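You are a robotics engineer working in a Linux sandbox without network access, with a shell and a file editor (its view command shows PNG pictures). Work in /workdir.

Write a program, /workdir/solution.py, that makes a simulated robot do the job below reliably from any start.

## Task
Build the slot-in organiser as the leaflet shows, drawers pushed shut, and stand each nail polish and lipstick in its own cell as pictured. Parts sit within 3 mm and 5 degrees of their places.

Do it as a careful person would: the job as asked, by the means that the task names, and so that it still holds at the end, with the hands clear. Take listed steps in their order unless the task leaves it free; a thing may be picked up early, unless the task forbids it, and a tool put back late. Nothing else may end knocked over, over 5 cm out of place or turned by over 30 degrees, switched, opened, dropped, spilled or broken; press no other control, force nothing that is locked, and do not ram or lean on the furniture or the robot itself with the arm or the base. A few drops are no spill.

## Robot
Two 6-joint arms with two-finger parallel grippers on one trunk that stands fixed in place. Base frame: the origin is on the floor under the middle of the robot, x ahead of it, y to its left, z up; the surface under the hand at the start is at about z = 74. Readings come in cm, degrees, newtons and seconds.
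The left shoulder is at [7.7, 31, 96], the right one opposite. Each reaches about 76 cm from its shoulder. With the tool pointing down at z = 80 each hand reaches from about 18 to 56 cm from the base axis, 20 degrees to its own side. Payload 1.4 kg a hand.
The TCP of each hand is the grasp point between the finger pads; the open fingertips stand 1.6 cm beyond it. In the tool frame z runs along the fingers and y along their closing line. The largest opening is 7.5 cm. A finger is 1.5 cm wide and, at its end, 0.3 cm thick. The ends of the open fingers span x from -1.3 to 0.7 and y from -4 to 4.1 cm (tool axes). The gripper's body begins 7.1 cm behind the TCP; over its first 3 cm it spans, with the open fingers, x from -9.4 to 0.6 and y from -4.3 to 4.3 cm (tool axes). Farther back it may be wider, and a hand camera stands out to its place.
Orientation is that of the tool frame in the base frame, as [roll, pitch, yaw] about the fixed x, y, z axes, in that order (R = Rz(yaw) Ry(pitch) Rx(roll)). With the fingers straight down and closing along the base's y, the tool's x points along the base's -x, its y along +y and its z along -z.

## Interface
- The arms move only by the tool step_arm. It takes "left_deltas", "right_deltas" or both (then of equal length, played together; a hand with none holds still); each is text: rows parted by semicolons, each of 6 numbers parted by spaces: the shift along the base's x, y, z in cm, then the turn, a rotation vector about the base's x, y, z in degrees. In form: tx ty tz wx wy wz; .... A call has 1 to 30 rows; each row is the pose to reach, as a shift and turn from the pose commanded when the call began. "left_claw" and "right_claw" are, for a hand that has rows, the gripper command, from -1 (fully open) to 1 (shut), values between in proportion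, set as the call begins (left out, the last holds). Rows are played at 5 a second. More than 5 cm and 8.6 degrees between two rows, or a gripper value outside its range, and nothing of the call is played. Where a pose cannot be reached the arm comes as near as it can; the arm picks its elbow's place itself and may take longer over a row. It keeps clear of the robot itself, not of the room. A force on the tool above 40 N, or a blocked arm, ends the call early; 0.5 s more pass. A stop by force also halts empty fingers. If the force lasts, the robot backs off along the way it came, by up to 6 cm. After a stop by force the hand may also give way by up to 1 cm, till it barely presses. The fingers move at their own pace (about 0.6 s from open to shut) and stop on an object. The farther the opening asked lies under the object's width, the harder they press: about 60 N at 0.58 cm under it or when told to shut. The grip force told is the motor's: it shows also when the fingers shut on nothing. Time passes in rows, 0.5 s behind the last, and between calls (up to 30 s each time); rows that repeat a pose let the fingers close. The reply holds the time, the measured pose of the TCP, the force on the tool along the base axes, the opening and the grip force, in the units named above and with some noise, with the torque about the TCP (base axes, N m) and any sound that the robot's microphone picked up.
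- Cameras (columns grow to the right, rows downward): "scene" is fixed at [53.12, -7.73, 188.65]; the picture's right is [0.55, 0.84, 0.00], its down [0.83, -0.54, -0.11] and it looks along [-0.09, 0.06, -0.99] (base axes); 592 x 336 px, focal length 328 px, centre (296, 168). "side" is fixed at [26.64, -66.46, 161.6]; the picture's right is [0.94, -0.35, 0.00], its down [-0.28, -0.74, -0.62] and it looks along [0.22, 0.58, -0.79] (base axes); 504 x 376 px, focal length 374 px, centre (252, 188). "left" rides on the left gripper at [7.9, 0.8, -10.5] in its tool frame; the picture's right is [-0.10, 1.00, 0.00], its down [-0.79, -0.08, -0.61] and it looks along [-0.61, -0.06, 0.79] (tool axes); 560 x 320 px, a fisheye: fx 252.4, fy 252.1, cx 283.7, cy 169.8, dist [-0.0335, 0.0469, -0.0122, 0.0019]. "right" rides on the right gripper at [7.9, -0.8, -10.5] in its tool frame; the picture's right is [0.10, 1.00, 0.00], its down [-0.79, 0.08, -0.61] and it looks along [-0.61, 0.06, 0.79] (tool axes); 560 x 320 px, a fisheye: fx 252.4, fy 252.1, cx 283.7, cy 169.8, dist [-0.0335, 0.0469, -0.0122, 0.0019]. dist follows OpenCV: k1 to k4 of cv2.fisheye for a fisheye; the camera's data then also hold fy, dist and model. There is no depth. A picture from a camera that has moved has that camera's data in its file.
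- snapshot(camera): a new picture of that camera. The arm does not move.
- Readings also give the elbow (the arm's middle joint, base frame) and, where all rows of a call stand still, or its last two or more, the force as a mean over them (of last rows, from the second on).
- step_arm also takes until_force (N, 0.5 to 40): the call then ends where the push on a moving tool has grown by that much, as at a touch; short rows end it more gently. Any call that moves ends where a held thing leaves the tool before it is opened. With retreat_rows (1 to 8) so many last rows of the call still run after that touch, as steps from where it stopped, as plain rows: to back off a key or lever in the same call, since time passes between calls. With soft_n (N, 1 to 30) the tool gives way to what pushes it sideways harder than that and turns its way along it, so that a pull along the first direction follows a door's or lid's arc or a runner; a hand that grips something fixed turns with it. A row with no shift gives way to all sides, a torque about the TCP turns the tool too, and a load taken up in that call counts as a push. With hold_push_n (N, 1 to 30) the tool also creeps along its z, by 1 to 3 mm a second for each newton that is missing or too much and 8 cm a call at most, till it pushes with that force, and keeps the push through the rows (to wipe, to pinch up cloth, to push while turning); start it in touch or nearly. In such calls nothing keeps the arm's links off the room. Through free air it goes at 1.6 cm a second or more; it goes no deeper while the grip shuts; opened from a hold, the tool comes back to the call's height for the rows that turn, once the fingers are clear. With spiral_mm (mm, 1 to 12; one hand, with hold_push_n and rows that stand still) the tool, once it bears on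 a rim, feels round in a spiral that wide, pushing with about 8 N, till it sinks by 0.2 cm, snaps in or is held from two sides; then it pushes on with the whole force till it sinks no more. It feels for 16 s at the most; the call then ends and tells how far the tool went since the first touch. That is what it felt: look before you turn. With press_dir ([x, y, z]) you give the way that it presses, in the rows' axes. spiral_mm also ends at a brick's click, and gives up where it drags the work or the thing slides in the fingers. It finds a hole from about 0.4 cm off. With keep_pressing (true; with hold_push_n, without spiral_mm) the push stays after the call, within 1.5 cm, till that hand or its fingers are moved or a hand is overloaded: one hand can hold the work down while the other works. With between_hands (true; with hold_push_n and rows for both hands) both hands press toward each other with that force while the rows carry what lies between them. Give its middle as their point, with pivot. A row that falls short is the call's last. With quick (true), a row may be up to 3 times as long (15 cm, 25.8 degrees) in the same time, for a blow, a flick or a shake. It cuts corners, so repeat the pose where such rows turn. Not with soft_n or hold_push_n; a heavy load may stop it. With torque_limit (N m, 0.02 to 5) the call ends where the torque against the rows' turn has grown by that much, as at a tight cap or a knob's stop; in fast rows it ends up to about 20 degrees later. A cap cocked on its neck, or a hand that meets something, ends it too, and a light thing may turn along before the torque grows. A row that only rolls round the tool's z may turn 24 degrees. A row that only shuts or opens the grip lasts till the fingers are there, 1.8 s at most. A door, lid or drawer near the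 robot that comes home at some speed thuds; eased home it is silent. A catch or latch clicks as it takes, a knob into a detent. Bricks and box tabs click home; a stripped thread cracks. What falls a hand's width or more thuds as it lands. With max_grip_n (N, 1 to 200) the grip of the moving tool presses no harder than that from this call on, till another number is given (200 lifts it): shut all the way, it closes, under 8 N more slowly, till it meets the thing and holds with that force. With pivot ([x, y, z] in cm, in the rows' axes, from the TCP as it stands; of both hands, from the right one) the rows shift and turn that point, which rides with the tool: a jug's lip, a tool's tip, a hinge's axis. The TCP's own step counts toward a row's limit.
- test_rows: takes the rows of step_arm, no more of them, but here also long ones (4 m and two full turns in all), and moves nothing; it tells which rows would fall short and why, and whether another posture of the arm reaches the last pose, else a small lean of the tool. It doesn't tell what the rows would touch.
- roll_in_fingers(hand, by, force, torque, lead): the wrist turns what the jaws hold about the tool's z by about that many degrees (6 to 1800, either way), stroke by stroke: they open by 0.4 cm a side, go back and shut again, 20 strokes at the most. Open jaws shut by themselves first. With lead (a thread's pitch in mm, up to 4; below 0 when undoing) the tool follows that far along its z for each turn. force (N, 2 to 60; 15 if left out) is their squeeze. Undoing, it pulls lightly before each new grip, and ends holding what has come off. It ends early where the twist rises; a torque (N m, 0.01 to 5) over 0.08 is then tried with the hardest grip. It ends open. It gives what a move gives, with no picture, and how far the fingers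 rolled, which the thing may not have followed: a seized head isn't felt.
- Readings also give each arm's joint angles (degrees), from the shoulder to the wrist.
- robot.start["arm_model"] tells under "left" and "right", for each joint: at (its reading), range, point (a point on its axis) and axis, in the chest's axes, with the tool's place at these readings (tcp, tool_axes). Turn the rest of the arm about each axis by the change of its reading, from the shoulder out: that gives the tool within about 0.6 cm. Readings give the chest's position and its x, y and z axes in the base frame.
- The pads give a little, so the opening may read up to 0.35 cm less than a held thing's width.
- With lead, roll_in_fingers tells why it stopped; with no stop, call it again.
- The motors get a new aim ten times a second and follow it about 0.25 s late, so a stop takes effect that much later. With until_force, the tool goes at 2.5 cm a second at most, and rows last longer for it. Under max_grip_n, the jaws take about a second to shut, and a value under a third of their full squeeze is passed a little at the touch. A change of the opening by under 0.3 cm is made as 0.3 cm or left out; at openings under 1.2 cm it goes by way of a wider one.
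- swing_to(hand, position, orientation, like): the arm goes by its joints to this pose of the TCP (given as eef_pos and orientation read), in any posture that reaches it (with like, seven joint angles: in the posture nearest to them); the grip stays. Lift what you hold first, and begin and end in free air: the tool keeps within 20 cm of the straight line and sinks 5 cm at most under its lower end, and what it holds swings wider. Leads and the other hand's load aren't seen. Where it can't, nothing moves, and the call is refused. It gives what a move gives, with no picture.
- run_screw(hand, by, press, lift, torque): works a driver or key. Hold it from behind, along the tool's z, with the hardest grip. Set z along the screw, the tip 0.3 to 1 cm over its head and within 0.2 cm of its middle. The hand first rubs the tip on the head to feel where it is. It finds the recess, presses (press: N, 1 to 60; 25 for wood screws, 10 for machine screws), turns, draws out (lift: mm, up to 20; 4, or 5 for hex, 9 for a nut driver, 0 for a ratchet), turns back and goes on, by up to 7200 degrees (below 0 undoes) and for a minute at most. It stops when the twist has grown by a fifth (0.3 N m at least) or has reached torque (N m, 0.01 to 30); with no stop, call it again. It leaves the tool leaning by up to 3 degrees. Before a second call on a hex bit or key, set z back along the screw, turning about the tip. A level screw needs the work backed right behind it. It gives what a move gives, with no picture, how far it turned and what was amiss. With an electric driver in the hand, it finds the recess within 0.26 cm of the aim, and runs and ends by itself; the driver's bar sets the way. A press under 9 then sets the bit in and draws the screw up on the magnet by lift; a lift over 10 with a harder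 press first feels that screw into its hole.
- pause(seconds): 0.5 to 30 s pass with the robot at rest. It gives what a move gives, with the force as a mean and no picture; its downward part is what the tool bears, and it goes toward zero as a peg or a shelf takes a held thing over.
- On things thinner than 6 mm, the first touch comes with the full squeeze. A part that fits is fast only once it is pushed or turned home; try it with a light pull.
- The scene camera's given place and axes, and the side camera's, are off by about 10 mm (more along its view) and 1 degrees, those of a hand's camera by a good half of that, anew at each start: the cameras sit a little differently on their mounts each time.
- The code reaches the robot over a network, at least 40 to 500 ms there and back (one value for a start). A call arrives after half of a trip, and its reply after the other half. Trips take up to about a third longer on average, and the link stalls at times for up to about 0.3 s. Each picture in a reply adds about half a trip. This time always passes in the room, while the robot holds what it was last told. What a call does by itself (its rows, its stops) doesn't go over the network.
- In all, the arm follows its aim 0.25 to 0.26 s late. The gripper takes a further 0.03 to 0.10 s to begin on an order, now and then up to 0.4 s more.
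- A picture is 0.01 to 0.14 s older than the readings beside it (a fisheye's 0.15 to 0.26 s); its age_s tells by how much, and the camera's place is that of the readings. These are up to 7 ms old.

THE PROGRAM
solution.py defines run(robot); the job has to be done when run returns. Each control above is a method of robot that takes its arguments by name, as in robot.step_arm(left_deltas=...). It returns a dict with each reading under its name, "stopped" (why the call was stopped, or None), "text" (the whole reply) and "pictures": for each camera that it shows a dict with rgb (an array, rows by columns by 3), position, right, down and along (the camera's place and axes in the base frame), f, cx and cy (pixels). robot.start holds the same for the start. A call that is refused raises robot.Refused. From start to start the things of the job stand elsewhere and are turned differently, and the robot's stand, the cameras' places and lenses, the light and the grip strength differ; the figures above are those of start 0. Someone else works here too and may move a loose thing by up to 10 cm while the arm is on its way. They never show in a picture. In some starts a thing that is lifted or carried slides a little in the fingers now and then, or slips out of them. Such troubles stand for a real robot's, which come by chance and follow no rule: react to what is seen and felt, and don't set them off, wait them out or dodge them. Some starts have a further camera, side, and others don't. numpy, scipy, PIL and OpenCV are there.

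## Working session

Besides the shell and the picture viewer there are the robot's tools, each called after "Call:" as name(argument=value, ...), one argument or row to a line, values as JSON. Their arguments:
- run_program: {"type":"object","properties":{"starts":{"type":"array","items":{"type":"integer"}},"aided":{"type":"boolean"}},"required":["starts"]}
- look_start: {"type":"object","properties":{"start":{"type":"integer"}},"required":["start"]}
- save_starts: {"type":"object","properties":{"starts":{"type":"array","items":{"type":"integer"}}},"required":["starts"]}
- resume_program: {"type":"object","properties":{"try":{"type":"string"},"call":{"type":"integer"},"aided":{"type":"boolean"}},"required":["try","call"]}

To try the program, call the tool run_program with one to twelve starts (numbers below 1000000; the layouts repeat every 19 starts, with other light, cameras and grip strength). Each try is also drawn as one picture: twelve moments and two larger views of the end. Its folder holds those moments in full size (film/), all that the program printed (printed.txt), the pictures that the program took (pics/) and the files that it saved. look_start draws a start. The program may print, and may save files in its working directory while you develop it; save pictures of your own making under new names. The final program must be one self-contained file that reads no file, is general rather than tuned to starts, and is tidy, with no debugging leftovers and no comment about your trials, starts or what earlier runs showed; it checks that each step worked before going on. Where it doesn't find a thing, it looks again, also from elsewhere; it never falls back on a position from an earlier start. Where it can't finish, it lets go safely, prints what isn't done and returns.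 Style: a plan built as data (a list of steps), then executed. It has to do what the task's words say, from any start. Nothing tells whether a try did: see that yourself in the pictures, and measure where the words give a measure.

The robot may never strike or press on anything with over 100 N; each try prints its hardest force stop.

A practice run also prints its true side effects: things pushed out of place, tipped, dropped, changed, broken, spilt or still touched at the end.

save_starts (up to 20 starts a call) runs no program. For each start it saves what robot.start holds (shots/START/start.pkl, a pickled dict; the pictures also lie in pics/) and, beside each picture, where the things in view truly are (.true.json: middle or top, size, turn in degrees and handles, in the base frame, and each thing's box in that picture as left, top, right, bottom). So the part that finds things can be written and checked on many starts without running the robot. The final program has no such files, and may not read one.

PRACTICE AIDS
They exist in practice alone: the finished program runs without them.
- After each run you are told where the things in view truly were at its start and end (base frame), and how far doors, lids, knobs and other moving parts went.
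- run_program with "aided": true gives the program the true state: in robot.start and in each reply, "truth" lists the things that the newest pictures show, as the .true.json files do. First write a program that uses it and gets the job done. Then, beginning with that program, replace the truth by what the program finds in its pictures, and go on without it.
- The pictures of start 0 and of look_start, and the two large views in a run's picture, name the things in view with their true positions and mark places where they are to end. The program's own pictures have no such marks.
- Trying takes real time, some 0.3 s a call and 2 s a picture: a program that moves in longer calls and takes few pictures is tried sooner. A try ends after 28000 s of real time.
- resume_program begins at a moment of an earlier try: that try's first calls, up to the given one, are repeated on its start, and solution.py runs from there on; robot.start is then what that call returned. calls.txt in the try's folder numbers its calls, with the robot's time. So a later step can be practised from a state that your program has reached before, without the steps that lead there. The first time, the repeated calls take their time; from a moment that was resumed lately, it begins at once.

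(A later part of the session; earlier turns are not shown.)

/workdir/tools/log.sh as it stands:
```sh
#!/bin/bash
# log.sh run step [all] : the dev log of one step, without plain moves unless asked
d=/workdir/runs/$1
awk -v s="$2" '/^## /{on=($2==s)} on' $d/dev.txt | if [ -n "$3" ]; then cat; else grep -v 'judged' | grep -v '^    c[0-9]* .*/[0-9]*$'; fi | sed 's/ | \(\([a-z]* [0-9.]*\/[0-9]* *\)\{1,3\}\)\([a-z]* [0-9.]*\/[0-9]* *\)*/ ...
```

Call:
run_program(
  starts=[101,102,103,104,105,106,107,108,109,110,111,112],
  aided=false,
)

```text
start 101: the program ran to its end; ended at 1793 s after 884 calls; force stops 0; side effects: none; picture: runs/049_start101/film.png
truly, at the start (base frame, cm): organiser base middle [59.4, -4.1, 75.0], turned 103.0 degrees; back panel middle [68.7, 26.5, 77.5], turned -90.0 degrees; side panel middle [64.3, 32.8, 77.5], turned -90.0 degrees; side panel middle [64.3, 20.2, 77.5], turned -90.0 degrees; small drawer middle [43.4, -11.6, 76.2], turned -46.0 degrees; small drawer middle [50.9, -44.7, 76.7], turned -99.0 degrees; top deck middle [64.5, -40.9, 76.2], turned -99.0 degrees; long divider middle [59.9, 26.5, 76.0], turned -90.0 degrees; short divider middle [55.7, 32.5, 76.0], turned -90.0 degrees; short divider middle [55.7, 20.5, 76.0], turned -90.0 degrees; short divider middle [51.5, 26.5, 76.0], turned -90.0 degrees; teal nail polish middle [47.9, -37.1, 78.5], turned -103.0 degrees; yellow nail polish middle [53.8, -32.7, 78.5], turned -177.0 degrees; blue nail polish middle [42.3, -44.0, 78.5], turned -84.0 degrees; green nail polish middle [42.6, -35.5, 78.5], turned 24.0 degrees; red lipstick middle [52.9, 18.7, 78.2], turned 174.0 degrees
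truly, at the end (base frame, cm): organiser base middle [42.0, -0.2, 75.0], turned -91.0 degrees; back panel middle [45.7, -0.2, 77.8], turned 89.0 degrees; side panel middle [42.2, 8.8, 77.8], turned -1.0 degrees; side panel middle [41.9, -9.0, 77.8], turned -1.0 degrees; small drawer middle [40.5, 4.3, 77.8], turned -91.0 degrees; small drawer middle [40.3, -4.4, 77.8], turned -91.0 degrees; top deck middle [41.9, -0.1, 81.9], turned -91.0 degrees; long divider middle [41.9, -0.1, 82.7], turned -91.0 degrees; short divider middle [42.0, 4.3, 82.7], turned 179.0 degrees; short divider middle [41.9, -4.5, 82.7], turned -1.0 degrees; short divider middle [42.0, -0.1, 82.7], turned -1.0 degrees; teal nail polish middle [44.1, 6.4, 85.2], turned -43.0 degrees; yellow nail polish middle [44.1, 2.1, 85.2], turned -101.0 degrees; blue nail polish middle [44.0, -2.3, 85.2], turned -53.0 degrees; green nail polish middle [43.9, -6.7, 85.2], turned -126.0 degrees; red lipstick middle [40.0, 6.4, 84.9], turned -171.0 degrees
F 18 c516 the teal polish does not sit in its place
F 24 c703 stopped in row 11 (left hand): the held thing left the tool;
F 24 c769 the purple lipstick does not sit in its place
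F 24 c774 the purple lipstick is not where it was
F 24 c830 the purple lipstick does not sit in its place
done to 99

start 102: the program ran to its end; ended at 1824 s after 843 calls; force stops 0; side effects: none; picture: runs/049_start102/film.png
truly, at the start (base frame, cm): organiser base middle [51.5, -13.1, 75.0], turned -31.0 degrees; back panel middle [68.6, 15.6, 77.5], turned -91.0 degrees; side panel middle [64.4, 22.0, 77.5], turned -91.0 degrees; side panel middle [64.0, 9.4, 77.5], turned -91.0 degrees; small drawer middle [54.0, -42.5, 76.7], turned -92.0 degrees; small drawer middle [53.6, -54.5, 76.7], turned -92.0 degrees; top deck middle [66.6, -48.9, 76.2], turned -92.0 degrees; long divider middle [59.8, 15.8, 76.0], turned -91.0 degrees; short divider middle [55.7, 21.9, 76.0], turned -91.0 degrees; short divider middle [55.4, 9.9, 76.0], turned -91.0 degrees; short divider middle [51.4, 16.1, 76.0], turned -91.0 degrees; teal nail polish middle [44.8, -53.6, 78.5], turned -95.0 degrees; yellow nail polish middle [42.5, -29.5, 78.0], turned 44.0 degrees; blue nail polish middle [39.9, -45.4, 78.0], turned -90.0 degrees; green nail polish middle [45.3, -45.4, 78.5], turned -92.0 degrees; red lipstick middle [52.4, 25.6, 78.2], turned 171.0 degrees
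truly, at the end (base frame, cm): organiser base middle [47.1, -12.5, 75.0], turned -138.0 degrees; back panel middle [49.6, -15.3, 77.8], turned -138.0 degrees; side panel middle [53.8, -6.7, 77.8], turned -48.0 degrees; side panel middle [40.6, -18.6, 77.8], turned -48.0 degrees; small drawer middle [42.9, -14.3, 77.8], turned -138.0 degrees; small drawer middle [49.4, -8.4, 77.8], turned -138.0 degrees; top deck middle [47.1, -12.6, 81.9], turned -138.0 degrees; long divider middle [47.1, -12.6, 82.7], turned -138.0 degrees; short divider middle [50.4, -9.6, 82.7], turned 132.0 degrees; short divider middle [43.9, -15.6, 82.7], turned 132.0 degrees; short divider middle [47.1, -12.6, 82.7], turned 132.0 degrees; teal nail polish middle [53.6, -9.6, 85.2], turned -69.0 degrees; yellow nail polish middle [50.3, -12.5, 85.2], turned -110.0 degrees; blue nail polish middle [47.0, -15.5, 85.2], turned -48.0 degrees; green nail polish middle [43.9, -18.4, 85.2], turned -35.0 degrees; red lipstick middle [50.7, -6.7, 84.9], turned -174.0 degrees
F 19 c548 the yellow polish does not sit in its place
F 19 c604 the yellow polish does not sit in its place
done to 99

start 103: the program ran to its end; ended at 1610 s after 765 calls; force stops 0; side effects: none; picture: runs/049_start103/film.png
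truly, at the start (base frame, cm): organiser base middle [43.1, -15.1, 75.0], turned 147.0 degrees; back panel middle [59.8, 20.1, 77.5], turned -92.0 degrees; side panel middle [55.6, 26.6, 77.5], turned -92.0 degrees; side panel middle [55.2, 14.0, 77.5], turned -92.0 degrees; small drawer middle [42.7, -35.5, 76.7], turned -90.0 degrees; small drawer middle [42.7, -47.5, 76.7], turned -90.0 degrees; top deck middle [55.5, -41.5, 76.2], turned -90.0 degrees; long divider middle [51.0, 20.4, 76.0], turned -92.0 degrees; short divider middle [47.0, 26.5, 76.0], turned -92.0 degrees; short divider middle [46.6, 14.5, 76.0], turned -92.0 degrees; short divider middle [42.6, 20.7, 76.0], turned -92.0 degrees; teal nail polish middle [33.4, -56.4, 78.0], turned 123.0 degrees; yellow nail polish middle [32.6, -30.8, 78.5], turned -78.0 degrees; blue nail polish middle [34.1, -50.2, 78.5], turned -90.0 degrees; green nail polish middle [28.6, -36.7, 78.0], turned -161.0 degrees; red lipstick middle [36.5, 23.8, 78.2], turned -92.0 degrees
truly, at the end (base frame, cm): organiser base middle [38.0, -6.3, 75.0], turned -109.0 degrees; back panel middle [41.5, -7.5, 77.8], turned -109.0 degrees; side panel middle [41.0, 2.1, 77.8], turned -19.0 degrees; side panel middle [35.3, -14.7, 77.8], turned -19.0 degrees; small drawer middle [38.0, -1.6, 77.8], turned -109.0 degrees; small drawer middle [35.1, -10.0, 77.8], turned -109.0 degrees; top deck middle [38.1, -6.3, 81.9], turned -109.0 degrees; long divider middle [38.1, -6.2, 82.7], turned 71.0 degrees; short divider middle [39.5, -2.1, 82.7], turned 161.0 degrees; short divider middle [36.7, -10.4, 82.7], turned -18.0 degrees; short divider middle [38.1, -6.3, 82.7], turned -18.0 degrees; teal nail polish middle [42.3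, -0.7, 85.2], turned 151.0 degrees; yellow nail polish middle [40.8, -4.8, 85.2], turned -65.0 degrees; blue nail polish middle [39.6, -8.9, 85.2], turned -88.0 degrees; green nail polish middle [37.9, -13.2, 85.2], turned -149.0 degrees; red lipstick middle [38.5, 0.5, 84.9], turned -156.0 degrees
F 20 c429 the blue polish is not where it was
F 22 c568 the red lipstick does not sit in its place
F 22 c607 the red lipstick does not sit in its place
done to 99

start 104: the program ran to its end; ended at 1682 s after 931 calls; force stops 0; side effects: org lipstick purple on the floor; picture: runs/049_start104/film.png
truly, at the start (base frame, cm): organiser base middle [54.6, -2.6, 75.0], turned -101.0 degrees; back panel middle [63.7, 31.5, 77.5], turned -90.0 degrees; side panel middle [59.3, 37.8, 77.5], turned -90.0 degrees; side panel middle [59.3, 25.2, 77.5], turned -90.0 degrees; small drawer middle [37.9, -1.5, 76.2], turned -121.0 degrees; small drawer middle [48.9, -39.3, 76.7], turned -89.0 degrees; top deck middle [61.6, -33.1, 76.2], turned -89.0 degrees; long divider middle [54.9, 31.5, 76.0], turned -90.0 degrees; short divider middle [50.7, 37.5, 76.0], turned -90.0 degrees; short divider middle [50.7, 25.5, 76.0], turned -90.0 degrees; short divider middle [46.5, 31.5, 76.0], turned -90.0 degrees; teal nail polish middle [34.9, -31.7, 78.0], turned 80.0 degrees; yellow nail polish middle [47.7, -27.8, 78.5], turned 107.0 degrees; blue nail polish middle [39.7, -38.9, 78.5], turned -77.0 degrees; green nail polish middle [40.2, -30.5, 78.5], turned -89.0 degrees; red lipstick middle [38.4, 31.7, 78.2], turned 92.0 degrees
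truly, at the end (base frame, cm): organiser base middle [40.8, 3.0, 75.0], turned -91.0 degrees; back panel middle [44.5, 3.0, 77.8], turned -91.0 degrees; side panel middle [41.0, 11.9, 77.8], turned -1.0 degrees; side panel middle [40.8, -5.9, 77.8], turned -1.0 degrees; small drawer middle [39.2, -1.3, 77.8], turned -91.0 degrees; small drawer middle [39.3, 7.4, 77.8], turned -91.0 degrees; top deck middle [40.8, 3.0, 81.9], turned -90.0 degrees; long divider middle [40.8, 3.0, 82.7], turned 90.0 degrees; short divider middle [40.8, 7.4, 82.7], turned 179.0 degrees; short divider middle [40.8, -1.4, 82.7], turned 0.0 degrees; short divider middle [40.8, 3.0, 82.7], turned 180.0 degrees; teal nail polish middle [43.1, 9.6, 85.2], turned 80.0 degrees; yellow nail polish middle [42.9, 5.5, 85.2], turned 167.0 degrees; blue nail polish middle [42.9, 1.0, 85.2], turned 72.0 degrees; green nail polish middle [42.9, -3.5, 85.2], turned 31.0 degrees; red lipstick middle [38.8, 9.6, 84.9], turned 47.0 degrees
F 3 c83 stopped in row 12 (left hand): the held thing left the tool;
F 18 c525 the teal polish does not sit in its place
F 22 c724 the red lipstick does not sit in its place
F 24 c823 the purple lipstick is nowhere to be seen
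F 24 c856 the purple lipstick is nowhere to be seen
GAVE UP 24 the purple lipstick is nowhere to be seen
F 25 c889 the purple lipstick is nowhere to be seen
done to 99

start 105: the program ran to its end; ended at 1430 s after 695 calls; force stops 0; side effects: none; picture: runs/049_start105/film.png
truly, at the start (base frame, cm): organiser base middle [50.3, -4.3, 75.0], turned -7.0 degrees; back panel middle [68.7, 31.5, 77.5], turned -90.0 degrees; side panel middle [64.3, 37.8, 77.5], turned -90.0 degrees; side panel middle [64.3, 25.2, 77.5], turned -90.0 degrees; small drawer middle [53.7, -27.9, 76.7], turned -92.0 degrees; small drawer middle [53.4, -39.9, 76.7], turned -92.0 degrees; top deck middle [66.4, -34.3, 76.2], turned -92.0 degrees; long divider middle [59.9, 31.5, 76.0], turned -90.0 degrees; short divider middle [55.7, 37.5, 76.0], turned -90.0 degrees; short divider middle [55.7, 25.5, 76.0], turned -90.0 degrees; short divider middle [51.5, 31.5, 76.0], turned -90.0 degrees; teal nail polish middle [44.9, -36.6, 78.5], turned -92.0 degrees; yellow nail polish middle [45.2, -25.0, 78.5], turned -92.0 degrees; blue nail polish middle [44.7, -42.4, 78.5], turned -92.0 degrees; green nail polish middle [45.0, -30.8, 78.5], turned -92.0 degrees; red lipstick middle [44.3, 28.3, 78.2], turned 106.0 degrees
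truly, at the end (base frame, cm): organiser base middle [41.8, 4.2, 75.0], turned -90.0 degrees; back panel middle [45.5, 4.2, 77.8], turned -89.0 degrees; side panel middle [42.0, -4.7, 77.8], turned 1.0 degrees; small drawer middle [40.3, -0.3, 77.8], turned -90.0 degrees; small drawer middle [40.2, 8.5, 77.8], turned -90.0 degrees; top deck middle [41.8, 4.2, 81.9], turned -89.0 degrees; long divider middle [41.8, 4.2, 82.7], turned -89.0 degrees; short divider middle [41.8, 8.6, 82.7], turned 1.0 degrees; short divider middle [41.9, -0.2, 82.7], turned 1.0 degrees; short divider middle [41.8, 4.2, 82.7], turned -179.0 degrees; teal nail polish middle [43.9, 10.9, 85.2], turned -45.0 degrees; yellow nail polish middle [44.0, 6.5, 85.2], turned 30.0 degrees; blue nail polish middle [43.9, 2.2, 85.2], turned -16.0 degrees; green nail polish middle [44.1, -2.2, 85.2], turned -16.0 degrees; red lipstick middle [39.7, 10.6, 84.9], turned -119.0 degrees; pink lipstick middle [39.8, 6.3, 84.9], turned 106.0 degrees
done to 99

start 106: the program ran to its end; ended at 1522 s after 733 calls; force stops 0; side effects: none; picture: runs/049_start106/film.png
truly, at the start (base frame, cm): organiser base middle [51.5, -20.0, 75.0], turned -94.0 degrees; back panel middle [58.7, 11.5, 77.5], turned -90.0 degrees; side panel middle [54.3, 17.8, 77.5], turned -90.0 degrees; side panel middle [54.3, 5.2, 77.5], turned -90.0 degrees; small drawer middle [33.1, -23.2, 76.2], turned 30.0 degrees; small drawer middle [42.4, -55.1, 76.7], turned 87.0 degrees; top deck middle [56.1, -51.2, 76.2], turned -101.0 degrees; long divider middle [49.9, 11.5, 76.0], turned -90.0 degrees; short divider middle [45.7, 17.5, 76.0], turned -90.0 degrees; short divider middle [45.7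, 5.5, 76.0], turned -90.0 degrees; short divider middle [41.5, 11.5, 76.0], turned -90.0 degrees; teal nail polish middle [41.8, -65.7, 78.0], turned 57.0 degrees; yellow nail polish middle [36.8, -38.6, 78.5], turned -101.0 degrees; blue nail polish middle [41.0, -46.5, 78.5], turned 64.0 degrees; green nail polish middle [34.8, -46.4, 78.5], turned 66.0 degrees; red lipstick middle [35.4, 22.9, 78.2], turned -91.0 degrees
truly, at the end (base frame, cm): organiser base middle [34.6, -13.9, 75.0], turned -138.0 degrees; back panel middle [37.0, -16.7, 77.8], turned -138.0 degrees; side panel middle [41.3, -8.1, 77.8], turned -48.0 degrees; side panel middle [28.0, -19.9, 77.8], turned -48.0 degrees; small drawer middle [36.8, -9.8, 77.8], turned -138.0 degrees; small drawer middle [30.2, -15.7, 77.8], turned -139.0 degrees; top deck middle [34.5, -13.9, 81.9], turned -138.0 degrees; long divider middle [34.5, -14.0, 82.7], turned -138.0 degrees; short divider middle [37.8, -11.0, 82.7], turned -48.0 degrees; short divider middle [31.2, -16.9, 82.7], turned 132.0 degrees; short divider middle [34.5, -13.9, 82.7], turned 132.0 degrees; teal nail polish middle [41.0, -11.2, 85.2], turned 130.0 degrees; yellow nail polish middle [37.7, -13.9, 85.2], turned -118.0 degrees; blue nail polish middle [34.4, -16.9, 85.2], turned 17.0 degrees; green nail polish middle [31.1, -19.8, 85.2], turned 110.0 degrees; red lipstick middle [38.1, -8.0, 84.9], turned -62.0 degrees
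F 15 c424 the right divider did not slip in
done to 99

start 107: the program ran to its end; ended at 1352 s after 739 calls; force stops 0; side effects: none; picture: runs/049_start107/film.png
truly, at the start (base frame, cm): organiser base middle [59.9, 2.2, 75.0], turned -108.0 degrees; back panel middle [71.2, 30.9, 77.5], turned -91.0 degrees; side panel middle [66.9, 37.2, 77.5], turned -91.0 degrees; side panel middle [66.7, 24.6, 77.5], turned -91.0 degrees; small drawer middle [42.4, -8.6, 76.2], turned -95.0 degrees; small drawer middle [52.8, -37.9, 76.7], turned -88.0 degrees; top deck middle [65.4, -31.5, 76.2], turned -88.0 degrees; long divider middle [62.4, 31.0, 76.0], turned -91.0 degrees; short divider middle [58.2, 37.0, 76.0], turned -91.0 degrees; short divider middle [58.1, 25.0, 76.0], turned -91.0 degrees; short divider middle [54.0, 31.1, 76.0], turned -91.0 degrees; teal nail polish middle [49.9, -30.3, 78.5], turned 164.0 degrees; yellow nail polish middle [43.8, -23.4, 78.5], turned -88.0 degrees; blue nail polish middle [44.3, -40.8, 78.5], turned -88.0 degrees; green nail polish middle [55.0, -29.5, 78.5], turned -172.0 degrees; red lipstick middle [54.9, 39.5, 78.2], turned 22.0 degrees
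truly, at the end (base frame, cm): organiser base middle [41.8, 0.9, 75.0], turned -93.0 degrees; back panel middle [45.5, 0.7, 77.8], turned -93.0 degrees; side panel middle [42.4, 9.8, 77.8], turned -3.0 degrees; side panel middle [41.4, -8.0, 77.8], turned -3.0 degrees; small drawer middle [40.0, -3.4, 77.8], turned -94.0 degrees; small drawer middle [40.5, 5.4, 77.8], turned -93.0 degrees; top deck middle [41.8, 1.0, 81.9], turned -93.0 degrees; long divider middle [41.8, 1.0, 82.7], turned 87.0 degrees; short divider middle [42.0, 5.4, 82.7], turned -3.0 degrees; short divider middle [41.5, -3.4, 82.7], turned -3.0 degrees; short divider middle [41.8, 1.0, 82.7], turned 177.0 degrees; teal nail polish middle [44.4, 7.4, 85.2], turned -154.0 degrees; yellow nail polish middle [44.1, 3.0, 85.2], turned -30.0 degrees; blue nail polish middle [43.9, -1.3, 85.2], turned -1.0 degrees; green nail polish middle [43.4, -5.6, 85.2], turned 5.0 degrees; red lipstick middle [40.2, 7.5, 84.9], turned -12.0 degrees
done to 99

start 108: the program ran to its end; ended at 1587 s after 864 calls; force stops 0; side effects: none; picture: runs/049_start108/film.png
truly, at the start (base frame, cm): organiser base middle [49.7, -21.5, 75.0], turned -28.0 degrees; back panel middle [68.7, 16.5, 77.5], turned -90.0 degrees; side panel middle [64.3, 22.8, 77.5], turned -90.0 degrees; side panel middle [64.3, 10.2, 77.5], turned -90.0 degrees; small drawer middle [55.2, -42.5, 76.7], turned -95.0 degrees; small drawer middle [54.1, -54.5, 76.7], turned -95.0 degrees; top deck middle [67.4, -49.6, 76.2], turned -95.0 degrees; long divider middle [59.9, 16.5, 76.0], turned -90.0 degrees; short divider middle [55.7, 22.5, 76.0], turned -90.0 degrees; short divider middle [55.7, 10.5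, 76.0], turned -90.0 degrees; short divider middle [51.5, 16.5, 76.0], turned -90.0 degrees; teal nail polish middle [45.9, -50.6, 78.5], turned -95.0 degrees; yellow nail polish middle [47.9, -37.4, 78.5], turned -7.0 degrees; blue nail polish middle [41.6, -39.6, 78.0], turned -33.0 degrees; green nail polish middle [46.4, -44.8, 78.5], turned -95.0 degrees; red lipstick middle [45.3, 19.4, 78.2], turned -90.0 degrees
truly, at the end (base frame, cm): organiser base middle [46.6, -10.1, 75.0], turned -136.0 degrees; back panel middle [49.2, -12.8, 77.8], turned -136.0 degrees; side panel middle [53.1, -4.0, 77.8], turned -46.0 degrees; side panel middle [40.3, -16.4, 77.8], turned -46.0 degrees; small drawer middle [48.7, -5.9, 77.8], turned -136.0 degrees; small drawer middle [42.4, -12.1, 77.8], turned -136.0 degrees; top deck middle [46.6, -10.2, 81.9], turned -136.0 degrees; long divider middle [46.6, -10.2, 82.7], turned -136.0 degrees; short divider middle [49.8, -7.1, 82.7], turned -46.0 degrees; short divider middle [43.5, -13.3, 82.7], turned 134.0 degrees; short divider middle [46.7, -10.2, 82.7], turned 135.0 degrees; teal nail polish middle [52.9, -7.1, 85.2], turned -111.0 degrees; yellow nail polish middle [49.9, -10.0, 85.2], turned 65.0 degrees; blue nail polish middle [46.8, -13.0, 85.2], turned 12.0 degrees; green nail polish middle [43.6, -16.1, 85.2], turned -35.0 degrees; red lipstick middle [49.9, -4.2, 84.9], turned -72.0 degrees
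F 23 c781 the pink lipstick did not go home
done to 99

start 109: the program ran to its end; ended at 1668 s after 785 calls; force stops 0; side effects: none; picture: runs/049_start109/film.png
truly, at the start (base frame, cm): organiser base middle [55.4, -10.1, 75.0], turned -65.0 degrees; back panel middle [63.7, 21.5, 77.5], turned -90.0 degrees; side panel middle [59.3, 27.8, 77.5], turned -90.0 degrees; side panel middle [59.3, 15.2, 77.5], turned -90.0 degrees; small drawer middle [48.9, -38.5, 76.7], turned -88.0 degrees; small drawer middle [49.9, -52.8, 76.7], turned 7.0 degrees; top deck middle [62.0, -44.0, 76.2], turned -88.0 degrees; long divider middle [54.9, 21.5, 76.0], turned -90.0 degrees; short divider middle [50.7, 27.5, 76.0], turned -90.0 degrees; short divider middle [50.7, 15.5, 76.0], turned -90.0 degrees; short divider middle [46.5, 21.5, 76.0], turned -90.0 degrees; teal nail polish middle [40.7, -47.7, 78.5], turned -88.0 degrees; yellow nail polish middle [38.0, -22.7, 78.0], turned -136.0 degrees; blue nail polish middle [34.2, -54.9, 78.0], turned 162.0 degrees; green nail polish middle [35.1, -43.5, 78.0], turned 132.0 degrees; red lipstick middle [54.8, 7.2, 77.7], turned -21.0 degrees
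truly, at the end (base frame, cm): organiser base middle [40.9, -5.7, 75.0], turned -105.0 degrees; back panel middle [44.5, -6.6, 77.8], turned -105.0 degrees; side panel middle [43.3, 2.9, 77.8], turned -15.0 degrees; side panel middle [38.8, -14.3, 77.8], turned -15.0 degrees; small drawer middle [40.6, -1.0, 77.8], turned -105.0 degrees; small drawer middle [38.3, -9.5, 77.8], turned -105.0 degrees; top deck middle [40.9, -5.6, 81.9], turned -105.0 degrees; long divider middle [41.0, -5.6, 82.7], turned -105.0 degrees; short divider middle [42.1, -1.4, 82.7], turned 165.0 degrees; short divider middle [39.8, -9.9, 82.7], turned -15.0 degrees; short divider middle [41.0, -5.6, 82.7], turned -15.0 degrees; teal nail polish middle [44.8, 0.1, 85.2], turned -28.0 degrees; yellow nail polish middle [43.6, -3.8, 85.2], turned -135.0 degrees; blue nail polish middle [42.4, -8.2, 85.2], turned 41.0 degrees; green nail polish middle [41.3, -12.4, 85.2], turned 162.0 degrees; red lipstick middle [40.5, 1.1, 84.9], turned 24.0 degrees
F 5 c137 the left side did not slip in
F 22 c635 the red lipstick does not sit in its place
done to 99

start 110: the program ran to its end; ended at 252 s after 89 calls; force stops 0; side effects: none; picture: runs/049_start110/film.png
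truly, at the start (base frame, cm): organiser base middle [53.4, -21.4, 75.0], turned -74.0 degrees; back panel middle [58.7, 11.5, 77.5], turned -90.0 degrees; side panel middle [54.3, 17.8, 77.5], turned -90.0 degrees; side panel middle [54.3, 5.2, 77.5], turned -90.0 degrees; small drawer middle [33.3, -27.6, 76.2], turned 57.0 degrees; small drawer middle [43.1, -57.3, 76.7], turned -89.0 degrees; top deck middle [55.8, -51.1, 76.2], turned -89.0 degrees; long divider middle [49.9, 11.5, 76.0], turned -90.0 degrees; short divider middle [45.7, 17.5, 76.0], turned -90.0 degrees; short divider middle [45.7, 5.5, 76.0], turned -90.0 degrees; short divider middle [41.5, 11.5, 76.0], turned -90.0 degrees; teal nail polish middle [39.3, -49.7, 78.5], turned 159.0 degrees; yellow nail polish middle [36.4, -40.6, 78.5], turned -77.0 degrees; blue nail polish middle [41.2, -65.9, 78.0], turned 30.0 degrees; green nail polish middle [34.4, -48.5, 78.5], turned -89.0 degrees; red lipstick middle [40.7, 19.0, 78.2], turned -54.0 degrees
truly, at the end (base frame, cm): organiser base middle [53.4, -21.4, 75.0], turned -74.0 degrees; back panel middle [58.7, 11.5, 77.5], turned -90.0 degrees; side panel middle [54.3, 17.8, 77.5], turned -90.0 degrees; side panel middle [54.3, 5.2, 77.5], turned -90.0 degrees; small drawer middle [33.3, -27.6, 76.2], turned 57.0 degrees; small drawer middle [43.1, -57.3, 76.7], turned -89.0 degrees; top deck middle [55.8, -51.1, 76.2], turned -89.0 degrees; long divider middle [49.9, 11.5, 76.0], turned -90.0 degrees; short divider middle [45.7, 17.5, 76.0], turned -90.0 degrees; short divider middle [45.7, 5.5, 76.0], turned -90.0 degrees; short divider middle [41.5, 11.5, 76.0], turned -90.0 degrees; teal nail polish middle [39.3, -49.7, 78.5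], turned 159.0 degrees; yellow nail polish middle [36.4, -40.6, 78.5], turned -77.0 degrees; blue nail polish middle [41.2, -65.9, 78.0], turned 30.0 degrees; green nail polish middle [34.4, -48.5, 78.5], turned -89.0 degrees; red lipstick middle [40.7, 19.0, 78.2], turned -54.0 degrees
F 2 c18 the second drawer is not where it was
F 2 c26 the second drawer is not where it was
F 2 c34 the second drawer is not where it was
F 2 c44 the second drawer is not where it was
F 2 c53 the second drawer is not where it was
F 2 c62 the second drawer is not where it was
F 2 c71 the second drawer is not where it was
F 2 c80 the second drawer is not where it was
GAVE UP 2 the second drawer is not where it was

start 111: the program ran to its end; ended at 1539 s after 723 calls; force stops 0; side effects: none; picture: runs/049_start111/film.png
truly, at the start (base frame, cm): organiser base middle [53.5, -10.2, 75.0], turned -134.0 degrees; back panel middle [63.7, 21.5, 77.5], turned -90.0 degrees; side panel middle [59.3, 27.8, 77.5], turned -90.0 degrees; side panel middle [59.3, 15.2, 77.5], turned -90.0 degrees; small drawer middle [47.7, -35.5, 76.7], turned -90.0 degrees; small drawer middle [47.7, -47.5, 76.7], turned -90.0 degrees; top deck middle [60.5, -41.5, 76.2], turned -90.0 degrees; long divider middle [54.9, 21.5, 76.0], turned -90.0 degrees; short divider middle [50.7, 27.5, 76.0], turned -90.0 degrees; short divider middle [50.7, 15.5, 76.0], turned -90.0 degrees; short divider middle [46.5, 21.5, 76.0], turned -90.0 degrees; teal nail polish middle [39.1, -44.4, 78.5], turned -90.0 degrees; yellow nail polish middle [37.8, -21.6, 78.0], turned 47.0 degrees; blue nail polish middle [40.5, -56.3, 78.0], turned 30.0 degrees; green nail polish middle [39.1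, -38.6, 78.5], turned -90.0 degrees; red lipstick middle [34.2, 35.8, 77.7], turned -49.0 degrees
truly, at the end (base frame, cm): organiser base middle [40.6, -6.2, 75.0], turned -107.0 degrees; back panel middle [44.2, -7.2, 77.8], turned -107.0 degrees; side panel middle [43.3, 2.4, 77.8], turned -17.0 degrees; side panel middle [38.1, -14.7, 77.8], turned -17.0 degrees; small drawer middle [37.9, -9.9, 77.8], turned -107.0 degrees; small drawer middle [40.4, -1.5, 77.8], turned -107.0 degrees; top deck middle [40.6, -6.1, 81.9], turned -107.0 degrees; long divider middle [40.6, -6.1, 82.7], turned -107.0 degrees; short divider middle [41.9, -1.9, 82.7], turned -17.0 degrees; short divider middle [39.3, -10.3, 82.7], turned -17.0 degrees; short divider middle [40.6, -6.1, 82.7], turned -17.0 degrees; teal nail polish middle [44.5, -0.4, 85.2], turned 29.0 degrees; yellow nail polish middle [43.2, -4.3, 85.2], turned -88.0 degrees; blue nail polish middle [41.9, -8.7, 85.2], turned 133.0 degrees; green nail polish middle [40.8, -13.0, 85.2], turned 133.0 degrees; red lipstick middle [40.6, 0.7, 84.9], turned -125.0 degrees
done to 99

start 112: the program ran to its end; ended at 1495 s after 860 calls; force stops 0; side effects: none; picture: runs/049_start112/film.png
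truly, at the start (base frame, cm): organiser base middle [54.4, -6.6, 75.0], turned -157.0 degrees; back panel middle [63.7, 31.5, 77.5], turned -90.0 degrees; side panel middle [59.3, 37.8, 77.5], turned -90.0 degrees; side panel middle [59.3, 25.2, 77.5], turned -90.0 degrees; small drawer middle [49.8, -26.5, 76.7], turned -86.0 degrees; small drawer middle [50.6, -38.5, 76.7], turned -86.0 degrees; top deck middle [63.0, -31.7, 76.2], turned -86.0 degrees; long divider middle [54.9, 31.5, 76.0], turned -90.0 degrees; short divider middle [50.7, 37.5, 76.0], turned -90.0 degrees; short divider middle [50.7, 25.5, 76.0], turned -90.0 degrees; short divider middle [46.5, 31.5, 76.0], turned -90.0 degrees; teal nail polish middle [34.0, -45.5, 78.0], turned 155.0 degrees; yellow nail polish middle [37.5, -7.2, 78.0], turned -50.0 degrees; blue nail polish middle [42.1, -41.7, 78.5], turned -86.0 degrees; green nail polish middle [41.4, -30.2, 78.5], turned -86.0 degrees; red lipstick middle [45.2, 42.9, 78.2], turned 21.0 degrees
truly, at the end (base frame, cm): organiser base middle [40.4, 3.0, 75.0], turned -91.0 degrees; back panel middle [44.1, 3.0, 77.8], turned -91.0 degrees; side panel middle [40.7, 11.9, 77.8], turned -1.0 degrees; side panel middle [40.4, -5.9, 77.8], turned -1.0 degrees; small drawer middle [38.8, -1.3, 77.8], turned -91.0 degrees; small drawer middle [39.0, 7.5, 77.8], turned -91.0 degrees; top deck middle [40.4, 3.1, 81.9], turned -91.0 degrees; long divider middle [40.4, 3.1, 82.7], turned 89.0 degrees; short divider middle [40.5, 7.5, 82.7], turned 179.0 degrees; short divider middle [40.4, -1.3, 82.7], turned -1.0 degrees; short divider middle [40.5, 3.1, 82.7], turned 179.0 degrees; teal nail polish middle [42.6, 9.8, 85.2], turned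 -85.0 degrees; yellow nail polish middle [42.7, 5.2, 85.2], turned -52.0 degrees; blue nail polish middle [42.4, 1.1, 85.2], turned 35.0 degrees; green nail polish middle [42.5, -3.5, 85.2], turned -73.0 degrees; red lipstick middle [38.6, 9.6, 84.9], turned 6.0 degrees
F 23 c652 the pink lipstick did not go home
F 24 c734 the purple lipstick did not go home
F 24 c769 the purple lipstick does not sit in its place
done to 99
```

```bash
cd /workdir; bash tools/log.sh 049_start110 0 all | cut -c1-250 | head -40; bash tools/log.sh 049_start110 2 all | cut -c1-230 | head -40
```

```text
## 0 survey 0
    c1 t3 l n10 at[21.1 42.5 103.1] off[0.12 -0.01 0.01 0.0 0.0 0.2] F[0 -0 1] w7.50/0
    c2 t6 r n11 at[20.9 -42.6 103.2] off[-0.09 -0.03 0.10 -0.3 0.1 0.0] F[0 2 -1] w7.50/0
  find rack 1.87 [44.7 11.3 74.0] yaw 90 tilt 0
  find tray 1.74 [44.8 -51.5 74.0] yaw 91 tilt 0
  find deck 1.59 [54.0 -51.3 74.5] yaw 91 tilt 0
  find base 1.78 [51.6 -21.7 74.0] yaw 106 tilt 0
  find first drawer 1.53 [42.2 -58.2 74.5] yaw 1 tilt 0
  find second drawer 1.12 [31.7 -27.9 74.0] yaw 58 tilt 0
  find teal polish 1.73 [37.7 -50.0 74.5] yaw 0 tilt 0
  find yellow polish 1.69 [34.5 -40.7 74.5] yaw -0 tilt 0
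  find blue polish 1.66 [39.5 -65.9 74.0] yaw 0 tilt 0
  find green polish None
  find red lipstick 1.96 [39.0 18.8 74.5] yaw 0 tilt 0
  find pink lipstick 1.73 [30.7 2.5 74.5] yaw 0 tilt 0
  find purple lipstick 1.85 [34.7 25.6 74.0] yaw 0 tilt 0
  find orange lipstick 1.89 [35.8 10.6 74.5] yaw -0 tilt 0
    c4 t12 l n17 at[33.4 15.6 95.8] off[-0.02 0.02 -0.21 0.2 0.3 0.2] F[0 1 -0] w7.50/0
  find rack 1.27 [45.7 10.6 74.0] yaw 89 tilt 0
  L5 0.3s l[0.32 -0.13 -0.25 -1.6 -0.5 0.1] | rac 0.82/50 bacpan 0.87/17 lefsid 0.99/26 
  L5 0.3s l[0.04 -0.14 -0.16 -1.6 -0.8 0.4] | rac 0.82/50 bacpan 0.80/16 lefsid 0.99/26 
  find green polish 1.87 [33.6 -50.0 74.5] yaw 0 tilt 0
    c6 t18 r n16 at[48.2 -48.5 90.8] off[-0.06 -0.06 0.04 -0.0 0.1 -0.1] F[-1 0 1] w7.50/0
  find deck 1.52 [55.9 -51.1 74.5] yaw 93 tilt 0
  L7 0.1s r[0.24 0.11 0.09 -0.1 -0.9 1.2] | dec 0.89/223
  L7 0.1s r[0.08 0.05 0.11 -0.1 -1.2 0.5] | dec 0.89/223
  facing deck 92 0.00
  facing deck -88 0.31
    c8 t23 r n14 at[46.2 -23.5 88.8] off[0.10 0.14 -0.08 0.3 0.1 -0.0] F[1 0 -0] w7.50/0
  find base 1.44 [53.5 -21.3 74.0] yaw 106 tilt 0
  L9 0.1s r[0.07 -0.03 -0.13 -0.8 0.7 -0.4] | bas 0.67/279
  L9w 0.2s r[0.07 -0.08 -0.32 -1.0 1.3 -0.6] | bas 0.67/279
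  L9 0.1s r[-0.07 -0.11 -0.09 -0.8 0.7 -0.4] | bas 0.67/279
  L9w 0.2s r[-0.20 -0.23 -0.24 -1.0 1.3 -0.6] | bas 0.67/279
  facing base 106 -0.05
  facing base -74 0.21
    c10 t30 r n18 at[39.8 -55.5 88.1] off[-0.02 0.15 -0.07 -0.0 -0.0 0.0] F[1 -0 1] w7.50/0
  find first drawer 1.69 [43.8 -58.4 74.5] yaw 1 tilt 0
  L11 0.1s r[-0.07 0.08 0.03 -0.3 0.2 -0.2] | firdra 0.95/88
  L11 0.1s r[-0.03 0.01 0.07 -0.3 0.3 -0.2] | firdra 0.95/88
## 2 set_base base 0
  SEIZE right ways 0 cost 7.1 [0.0 -3.2 3.1] tool tilt 31
    c14 t51 r n9 at[34.5 -31.8 83.8] off[0.04 0.02 -0.15 -0.1 0.1 0.0] F[-0 -0 -0] w7.50/0
  L15 0.3s r[-0.02 0.10 0.03 -0.3 0.4 0.3] | secdra 0.69/123 tra 0.77/11 yelpol 0.92/55 
  L15w 0.4s r[-0.04 0.11 0.03 -0.3 0.5 0.3] | secdra 0.69/123 tra 0.77/11 yelpol 0.92/55 
    c16 t54 r n4 at[34.4 -31.8 83.8] off[-0.00 -0.01 -0.15 -0.1 0.2 -0.0] F[1 -1 -0] w2.83/0
    c17 t56 r n9 at[35.1 -30.9 80.2] off[0.03 -0.02 -0.03 -0.0 0.1 0.1] F[-1 -0 -0] w2.83/0
  L18 0.4s r[0.06 -0.11 0.03 -0.0 -0.2 0.1] | secdra 0.49/132 tra 0.29/8 yelpol 0.91/79 
  L18w 0.4s r[0.07 -0.16 0.04 -0.1 -0.2 0.1] | secdra 0.49/132 tra 0.29/8 yelpol 0.91/79 
FAILED the second drawer is not where it was
== f2_0 call 18 cpu 25
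## 2 set_base base 1
    c19 t60 r n9 at[31.2 -30.7 87.7] off[-0.16 0.03 -0.10 0.1 -0.0 -0.1] F[0 0 -0] w2.83/0
    c20 t62 r n2 at[31.2 -30.8 87.9] off[-0.10 -0.01 0.08 -0.1 0.0 0.3] F[0 -1 -0] w7.47/0
  find second drawer 1.56 [33.2 -27.7 74.0] yaw 57 tilt 0
  L21 0.1s r[-0.01 0.00 -0.00 -0.1 0.1 -0.0] | secdra 0.75/103
  L21 0.1s r[-0.00 -0.00 -0.02 -0.1 0.1 -0.0] | secdra 0.75/103
  facing second drawer 57 0.80
  facing second drawer 147 0.00
  facing second drawer -123 -0.20
  facing second drawer -33 -0.20
  SEIZE right ways 0 cost 7.0 [0.0 -3.2 3.1] tool tilt 31
    c22 t70 r n9 at[34.3 -31.9 84.0] off[-0.03 0.05 -0.01 0.1 -0.0 0.1] F[-0 -0 1] w7.47/0
  L23 0.3s r[-0.03 0.08 -0.00 -0.2 0.3 -0.0] | secdra 0.70/121 tra 0.77/11 yelpol 0.94/56 
  L23w 0.5s r[-0.03 0.08 0.00 -0.2 0.4 -0.1] | secdra 0.70/121 tra 0.77/11 yelpol 0.94/55 
    c24 t73 r n4 at[34.3 -31.9 83.9] off[-0.06 0.03 -0.04 0.1 -0.0 0.1] F[1 0 -0] w2.83/0
    c25 t76 r n9 at[35.0 -30.8 80.3] off[0.00 -0.04 0.00 0.3 0.1 -0.4] F[1 -0 1] w2.83/0
  L26 0.2s r[0.03 -0.08 -0.01 0.0 -0.2 0.1] | secdra 0.57/118 tra 0.26/8 yelpol 0.91/81 
  L26w 0.2s r[0.04 -0.10 -0.02 0.1 -0.4 0.1] | secdra 0.57/118 tra 0.26/8 yelpol 0.91/82 
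FAILED the second drawer is not where it was
== f2_1 call 26 cpu 32
## 2 set_base base 2
    c27 t80 r n9 at[31.3 -30.8 87.8] off[-0.04 -0.01 0.02 0.0 -0.1 0.2] F[-0 0 1] w2.83/0
    c28 t81 r n2 at[31.4 -30.8 88.0] off[0.06 -0.06 0.17 -0.2 -0.1 0.1] F[-1 1 -0] w7.47/0
  find second drawer 1.56 [33.2 -27.8 74.0] yaw 57 tilt 0
  L29 0.1s r[-0.01 0.00 -0.00 0.0 0.0 -0.0] | secdra 0.81/101
  L29 0.1s r[-0.00 -0.00 -0.01 0.0 0.0 -0.0] | secdra 0.80/101
  facing second drawer 57 0.80
  facing second drawer 147 0.00
  facing second drawer -123 -0.20
```

```bash
cd /workdir && cat src/75_survey.py
```

```text
# ----------------------------------------------------------------------------------------------
# Finding the things
# ----------------------------------------------------------------------------------------------

FOUND = 1.0


class Missing(Failed):
    """A thing that a search of the whole table did not show."""


def resting_on(thing, turned):
    """The pose of a thing that is turned and rests on the ground, with its middle over the origin."""
    return pose(-np.r_[apply(turned, thing.middle)[:2], apply(turned, corners(thing.shape.hull))[:, 2].min()]) @ turned


def top_points(thing):
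    points = apply(thing.T, corners(thing.shape.hull) * (1.02, 1.02, 1.05))
    return points[np.argsort(points[:, 2])[4:]]


def searching(world, picture, T, but=()):
    """A search in which the things already known are accounted for."""
    search = Search(world, picture, T)
    for thing in world.known() + world.fixtures:
        if thing.shape not in (TRAY, RACK) and not any(thing is other or thing.rides_on(other) for other in but):
            search.claim(thing)
    return search


def pick_out(search, thing, least=FOUND, **where):
    """Looks for a thing in a picture, and takes over its pose if it shows well enough."""
    merit, T = search.find(thing, **where) or (0, None)
    if merit > least:
        thing.put(None, T, FALLEN if thing.upset else ROUGH)
        search.claim(thing)
    return merit > least


def alike(thing, T):
    """The poses at which a thing has much the same outline as at T."""
    if thing.shape is DRAWER:
        return [T @ about((0, 0.79, 0), angle * UP) for angle in range(0, 360, 90)]
    if thing.name in POLISHES:
        return [T]
    axes = np.eye(3) if thing.shape is SIDE else [UP] if thing.shape in (BASE, DECK, RACK) else [(1, 0, 0)] * thing.upset
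    return [T] + [T @ about(thing.middle, 180 * np.array(axis)) for axis in axes]


def decisive(marks):
    """Whether the marks of how a thing may face leave one way only."""
    second, first = np.sort(marks)[-2:]
    return second < 0.08 < first or second < -0.08


def read_scene(world):
    """Finds the table, the trays, what else stands there and the parts in the fixed camera's picture."""
    picture = world.picture("scene", balance=True)
    search, rack, tray = Search(world, picture, picture.T), world["rack"], world["tray"]
    cells = search.table()
    world.top, world.left.wall = ConvexHull(cells).equations, float(cells[:, 1].max())
    world.right.wall = world.left.wall - TABLE_LENGTH
    if not (pick_out(search, rack, 0.6) and pick_out(search, tray, 0.6)):
        raise Failed("the trays are not to be seen")
    if len(search.share("wood", rack)) > len(search.share("wood", tray)):
        rack.at, tray.at = tray.at, rack.at
    if np.sum(search.share("white", rack)[:, 1]) < 0:
        rack.at = rack.at @ turn(z=180)
    for name, (_, x, y) in RAILS.items():
        world[name].put(rack, shift(x, y, TRAY_FLOOR), RAILED)
    world.fixtures = search.fixtures()
    search = searching(world, picture, picture.T, but=[world[name] for name in RAILS])
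    pick_out(search, world["deck"], near=tray.centre, within=20)
    for thing in world.things.values():
        if thing.at is None:
            pick_out(search, thing)


def inspect(world, thing, height=52):
    """Looks at a thing whose place is roughly known with a hand's camera, and finds where and which way round it
    stands. Gives the search in that picture, or None if the thing does not show there."""
    far, before = 22 + 0.4 * np.ptp(thing.shape.hull, axis=0).max(), thing.at
    arm = look_from(world, [arm for arm in world.arms if not arm.holds], top_points(thing), far=far, height=height,
                    across=thing.T[:3, 1] if thing.shape is DECK else None)
    picture = world.hand_picture(arm, balance=True)
    riders = [other for other in world.known() if other.rides_on(thing)]
    search = Search(world, picture, arm.T @ arm.mount)
    for other in world.known():
        if other is not thing and other.shape is thing.shape:
            search.claim(other)
    figure = Thing(thing.name, BUILT) if world["deck"].on is thing else thing
    found, sights = search.find(figure, near=thing.centre, within=14), []
    for T in [before] + [min(alike(thing, T), key=lambda each: apart(each, before)[1]) for T in (found or ())[1:]]:
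        thing.put(None, T, ROUGH)
        sight = sighting(world, {arm: picture}, [thing] + riders)
        sights.append((sight.merit(), T, sight))
    _, T, sight = max(sights, key=lambda each: each[0])
    thing.put(None, T, ROUGH)
    if thing.shape in (BASE, DECK, DRAWER) and not riders:
        search, poses = searching(world, picture, sight.views[arm].T, but=[thing]), alike(thing, sight.nodes[thing].T)
        marks = np.array([search.facing(thing, T) for T in poses])
        if not decisive(marks):
            thing.put(None, before, ROUGH)
            return None
        sight.nodes[thing].T = poses[np.argmax(marks)]
        thing.put(None, sight.nodes[thing].T, ROUGH)
    earlier = min(alike(thing, before), key=lambda each: apart(each, thing.at)[1])
    if (np.array(apart(earlier, thing.at)) < (5, 10)).all():
        thing.put(None, earlier, ROUGH / (1, 1, 1, 1, 1, 4))
    if not sight.settle().settle().adopt().sure(thing):
        thing.put(None, before, ROUGH)
        return None
    return searching(world, picture, arm.T @ arm.mount)


def search_from(world, thing, points, **wishes):
    """A search for a thing in the picture of a free hand that looks at points, and is placed by what else it sees."""
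    arm = look_from(world, [arm for arm in world.arms if not arm.holds], points, **wishes)
    picture, gone = world.hand_picture(arm), {each: each.at for each in world.known() if each is thing or each.rides_on(thing)}
    for each in gone:
        each.at = None
    sighting(world, {arm: picture}, world.near(points.mean(0), 9, 30)).adopt()
    for each, at in gone.items():
        each.at = at
    return searching(world, picture, arm.T @ arm.mount, but=[thing])


def examine(world, thing):
    """Finds how an upset thing lies near where it is taken to be, from pictures taken from several sides; the fewer
    there are, the better it has to show in them. Tells whether it shows there."""
    views, across = [], None
    for height, enough in ((72, np.inf), (45, 1.95), (45, 1.5), (60, 1.3), (30, FOUND)):
        views.append(search_from(world, thing, top_points(thing), far=26 if views else 32, height=height, across=across))
        across = rot(70 * UP) @ (thing.centre - views[-1].T[:3, 3])
        hunt = Hunt(thing, views[-3:], thing.centre, 25)
        merit, T = hunt.best(thing.T)
        if merit < FOUND:
            if len(views) > 1:
                return False
            continue
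        poses = [hunt.judged(U)[1] for U in alike(thing, T)]
        marks = np.array([sum(view.facing(thing, U) for view in views) for U in poses])
        thing.put(None, poses[np.argmax(marks)], ALOFT / 2.5)
        if merit + hunt.merits(T[None])[0] > enough and (thing.name in POLISHES or decisive(marks)):
            if tilt_of(thing.T) < 5 and thing.T[2, 3] < world.floor(thing.centre) + 0.4 and thing.name not in RAILS:
                thing.upset = False
                thing.put(None, flat(*thing.T[:2, 3], world.floor(thing.centre), yaw_of(thing.T)), ROUGH / 2)
            return True
    return False


def searches(world, thing):
    """Searches for a thing: in the fixed camera's picture, then with the hands all over the table."""
    for arm in world.arms:
        if not arm.holds:
            rest(world, arm)
    picture = world.picture("scene")
    yield searching(world, picture, pose(world.scene_shift) @ picture.T, but=[thing])
    spots = np.array([(x, y, TABLE + 2) for x in (36, 56) for y in range(-60, 61, 20)])
    for point in sorted(spots, key=lambda each: 0 if thing.at is None else np.linalg.norm(each - thing.centre)):
        try:
            yield search_from(world, thing, point + corners(box(-8, 8, -8, 8, 0, 0)), far=32, height=60)
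        except NoWay:
            continue


def locate(world, thing):
    """Finds a loose thing: near where it is taken to be, or else anywhere. Gives the search that showed it."""
    def close_look(*heights):
        if thing.upset:
            return examine(world, thing)
        return next(filter(None, (inspect(world, thing, height) for height in heights)), None)

    found = thing.at is not None and close_look(52, 35, 70)
    for search in () if found else searches(world, thing):
        found = pick_out(search, thing) and close_look(52, 35)
        if found:
            break
    if not found:
        raise Missing(f"the {thing.name} is nowhere to be seen")
    return found


def survey(world):
    """Sets up the cameras and finds every part."""
    for arm in world.arms:
        if not world.calibrate(arm, [(arm.lens, arm.opening)]):
            world.calibrate(arm, [(world.picture(arm.name), arm.opening)])
        world.move(arm, by_joints(arm, [arm.T, arm.links(REST)[0]]), 3.0, 7.0)
    read_scene(world)
    seen, shifts = [], []
    for thing in map(world.things.get, ["rack", "deck", "base"] + DRAWERS):
        before = None if thing in seen or thing.at is None else thing.centre
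        search = locate(world, thing)
        seen.append(thing)
        if before is not None:
            shifts.append((thing.centre - before + world.scene_shift) * (1, 1, 0))
        change, world.scene_shift = np.median(shifts, 0) - world.scene_shift, np.median(shifts, 0)
        world.top[:, 2] -= world.top[:, :2] @ change[:2]
        for arm in world.arms:
            arm.wall += change[1]
        for other in world.known() + world.fixtures:
            if other not in seen and other.on is None:
                other.at = pose(change) @ other.at
        for other in world.things.values():
            if other.at is None and pick_out(search, other):
                seen.append(other)
    for thing in world.things.values():
        if thing.at is None:
            locate(world, thing)
    world.rack_home = world["rack"].T
```

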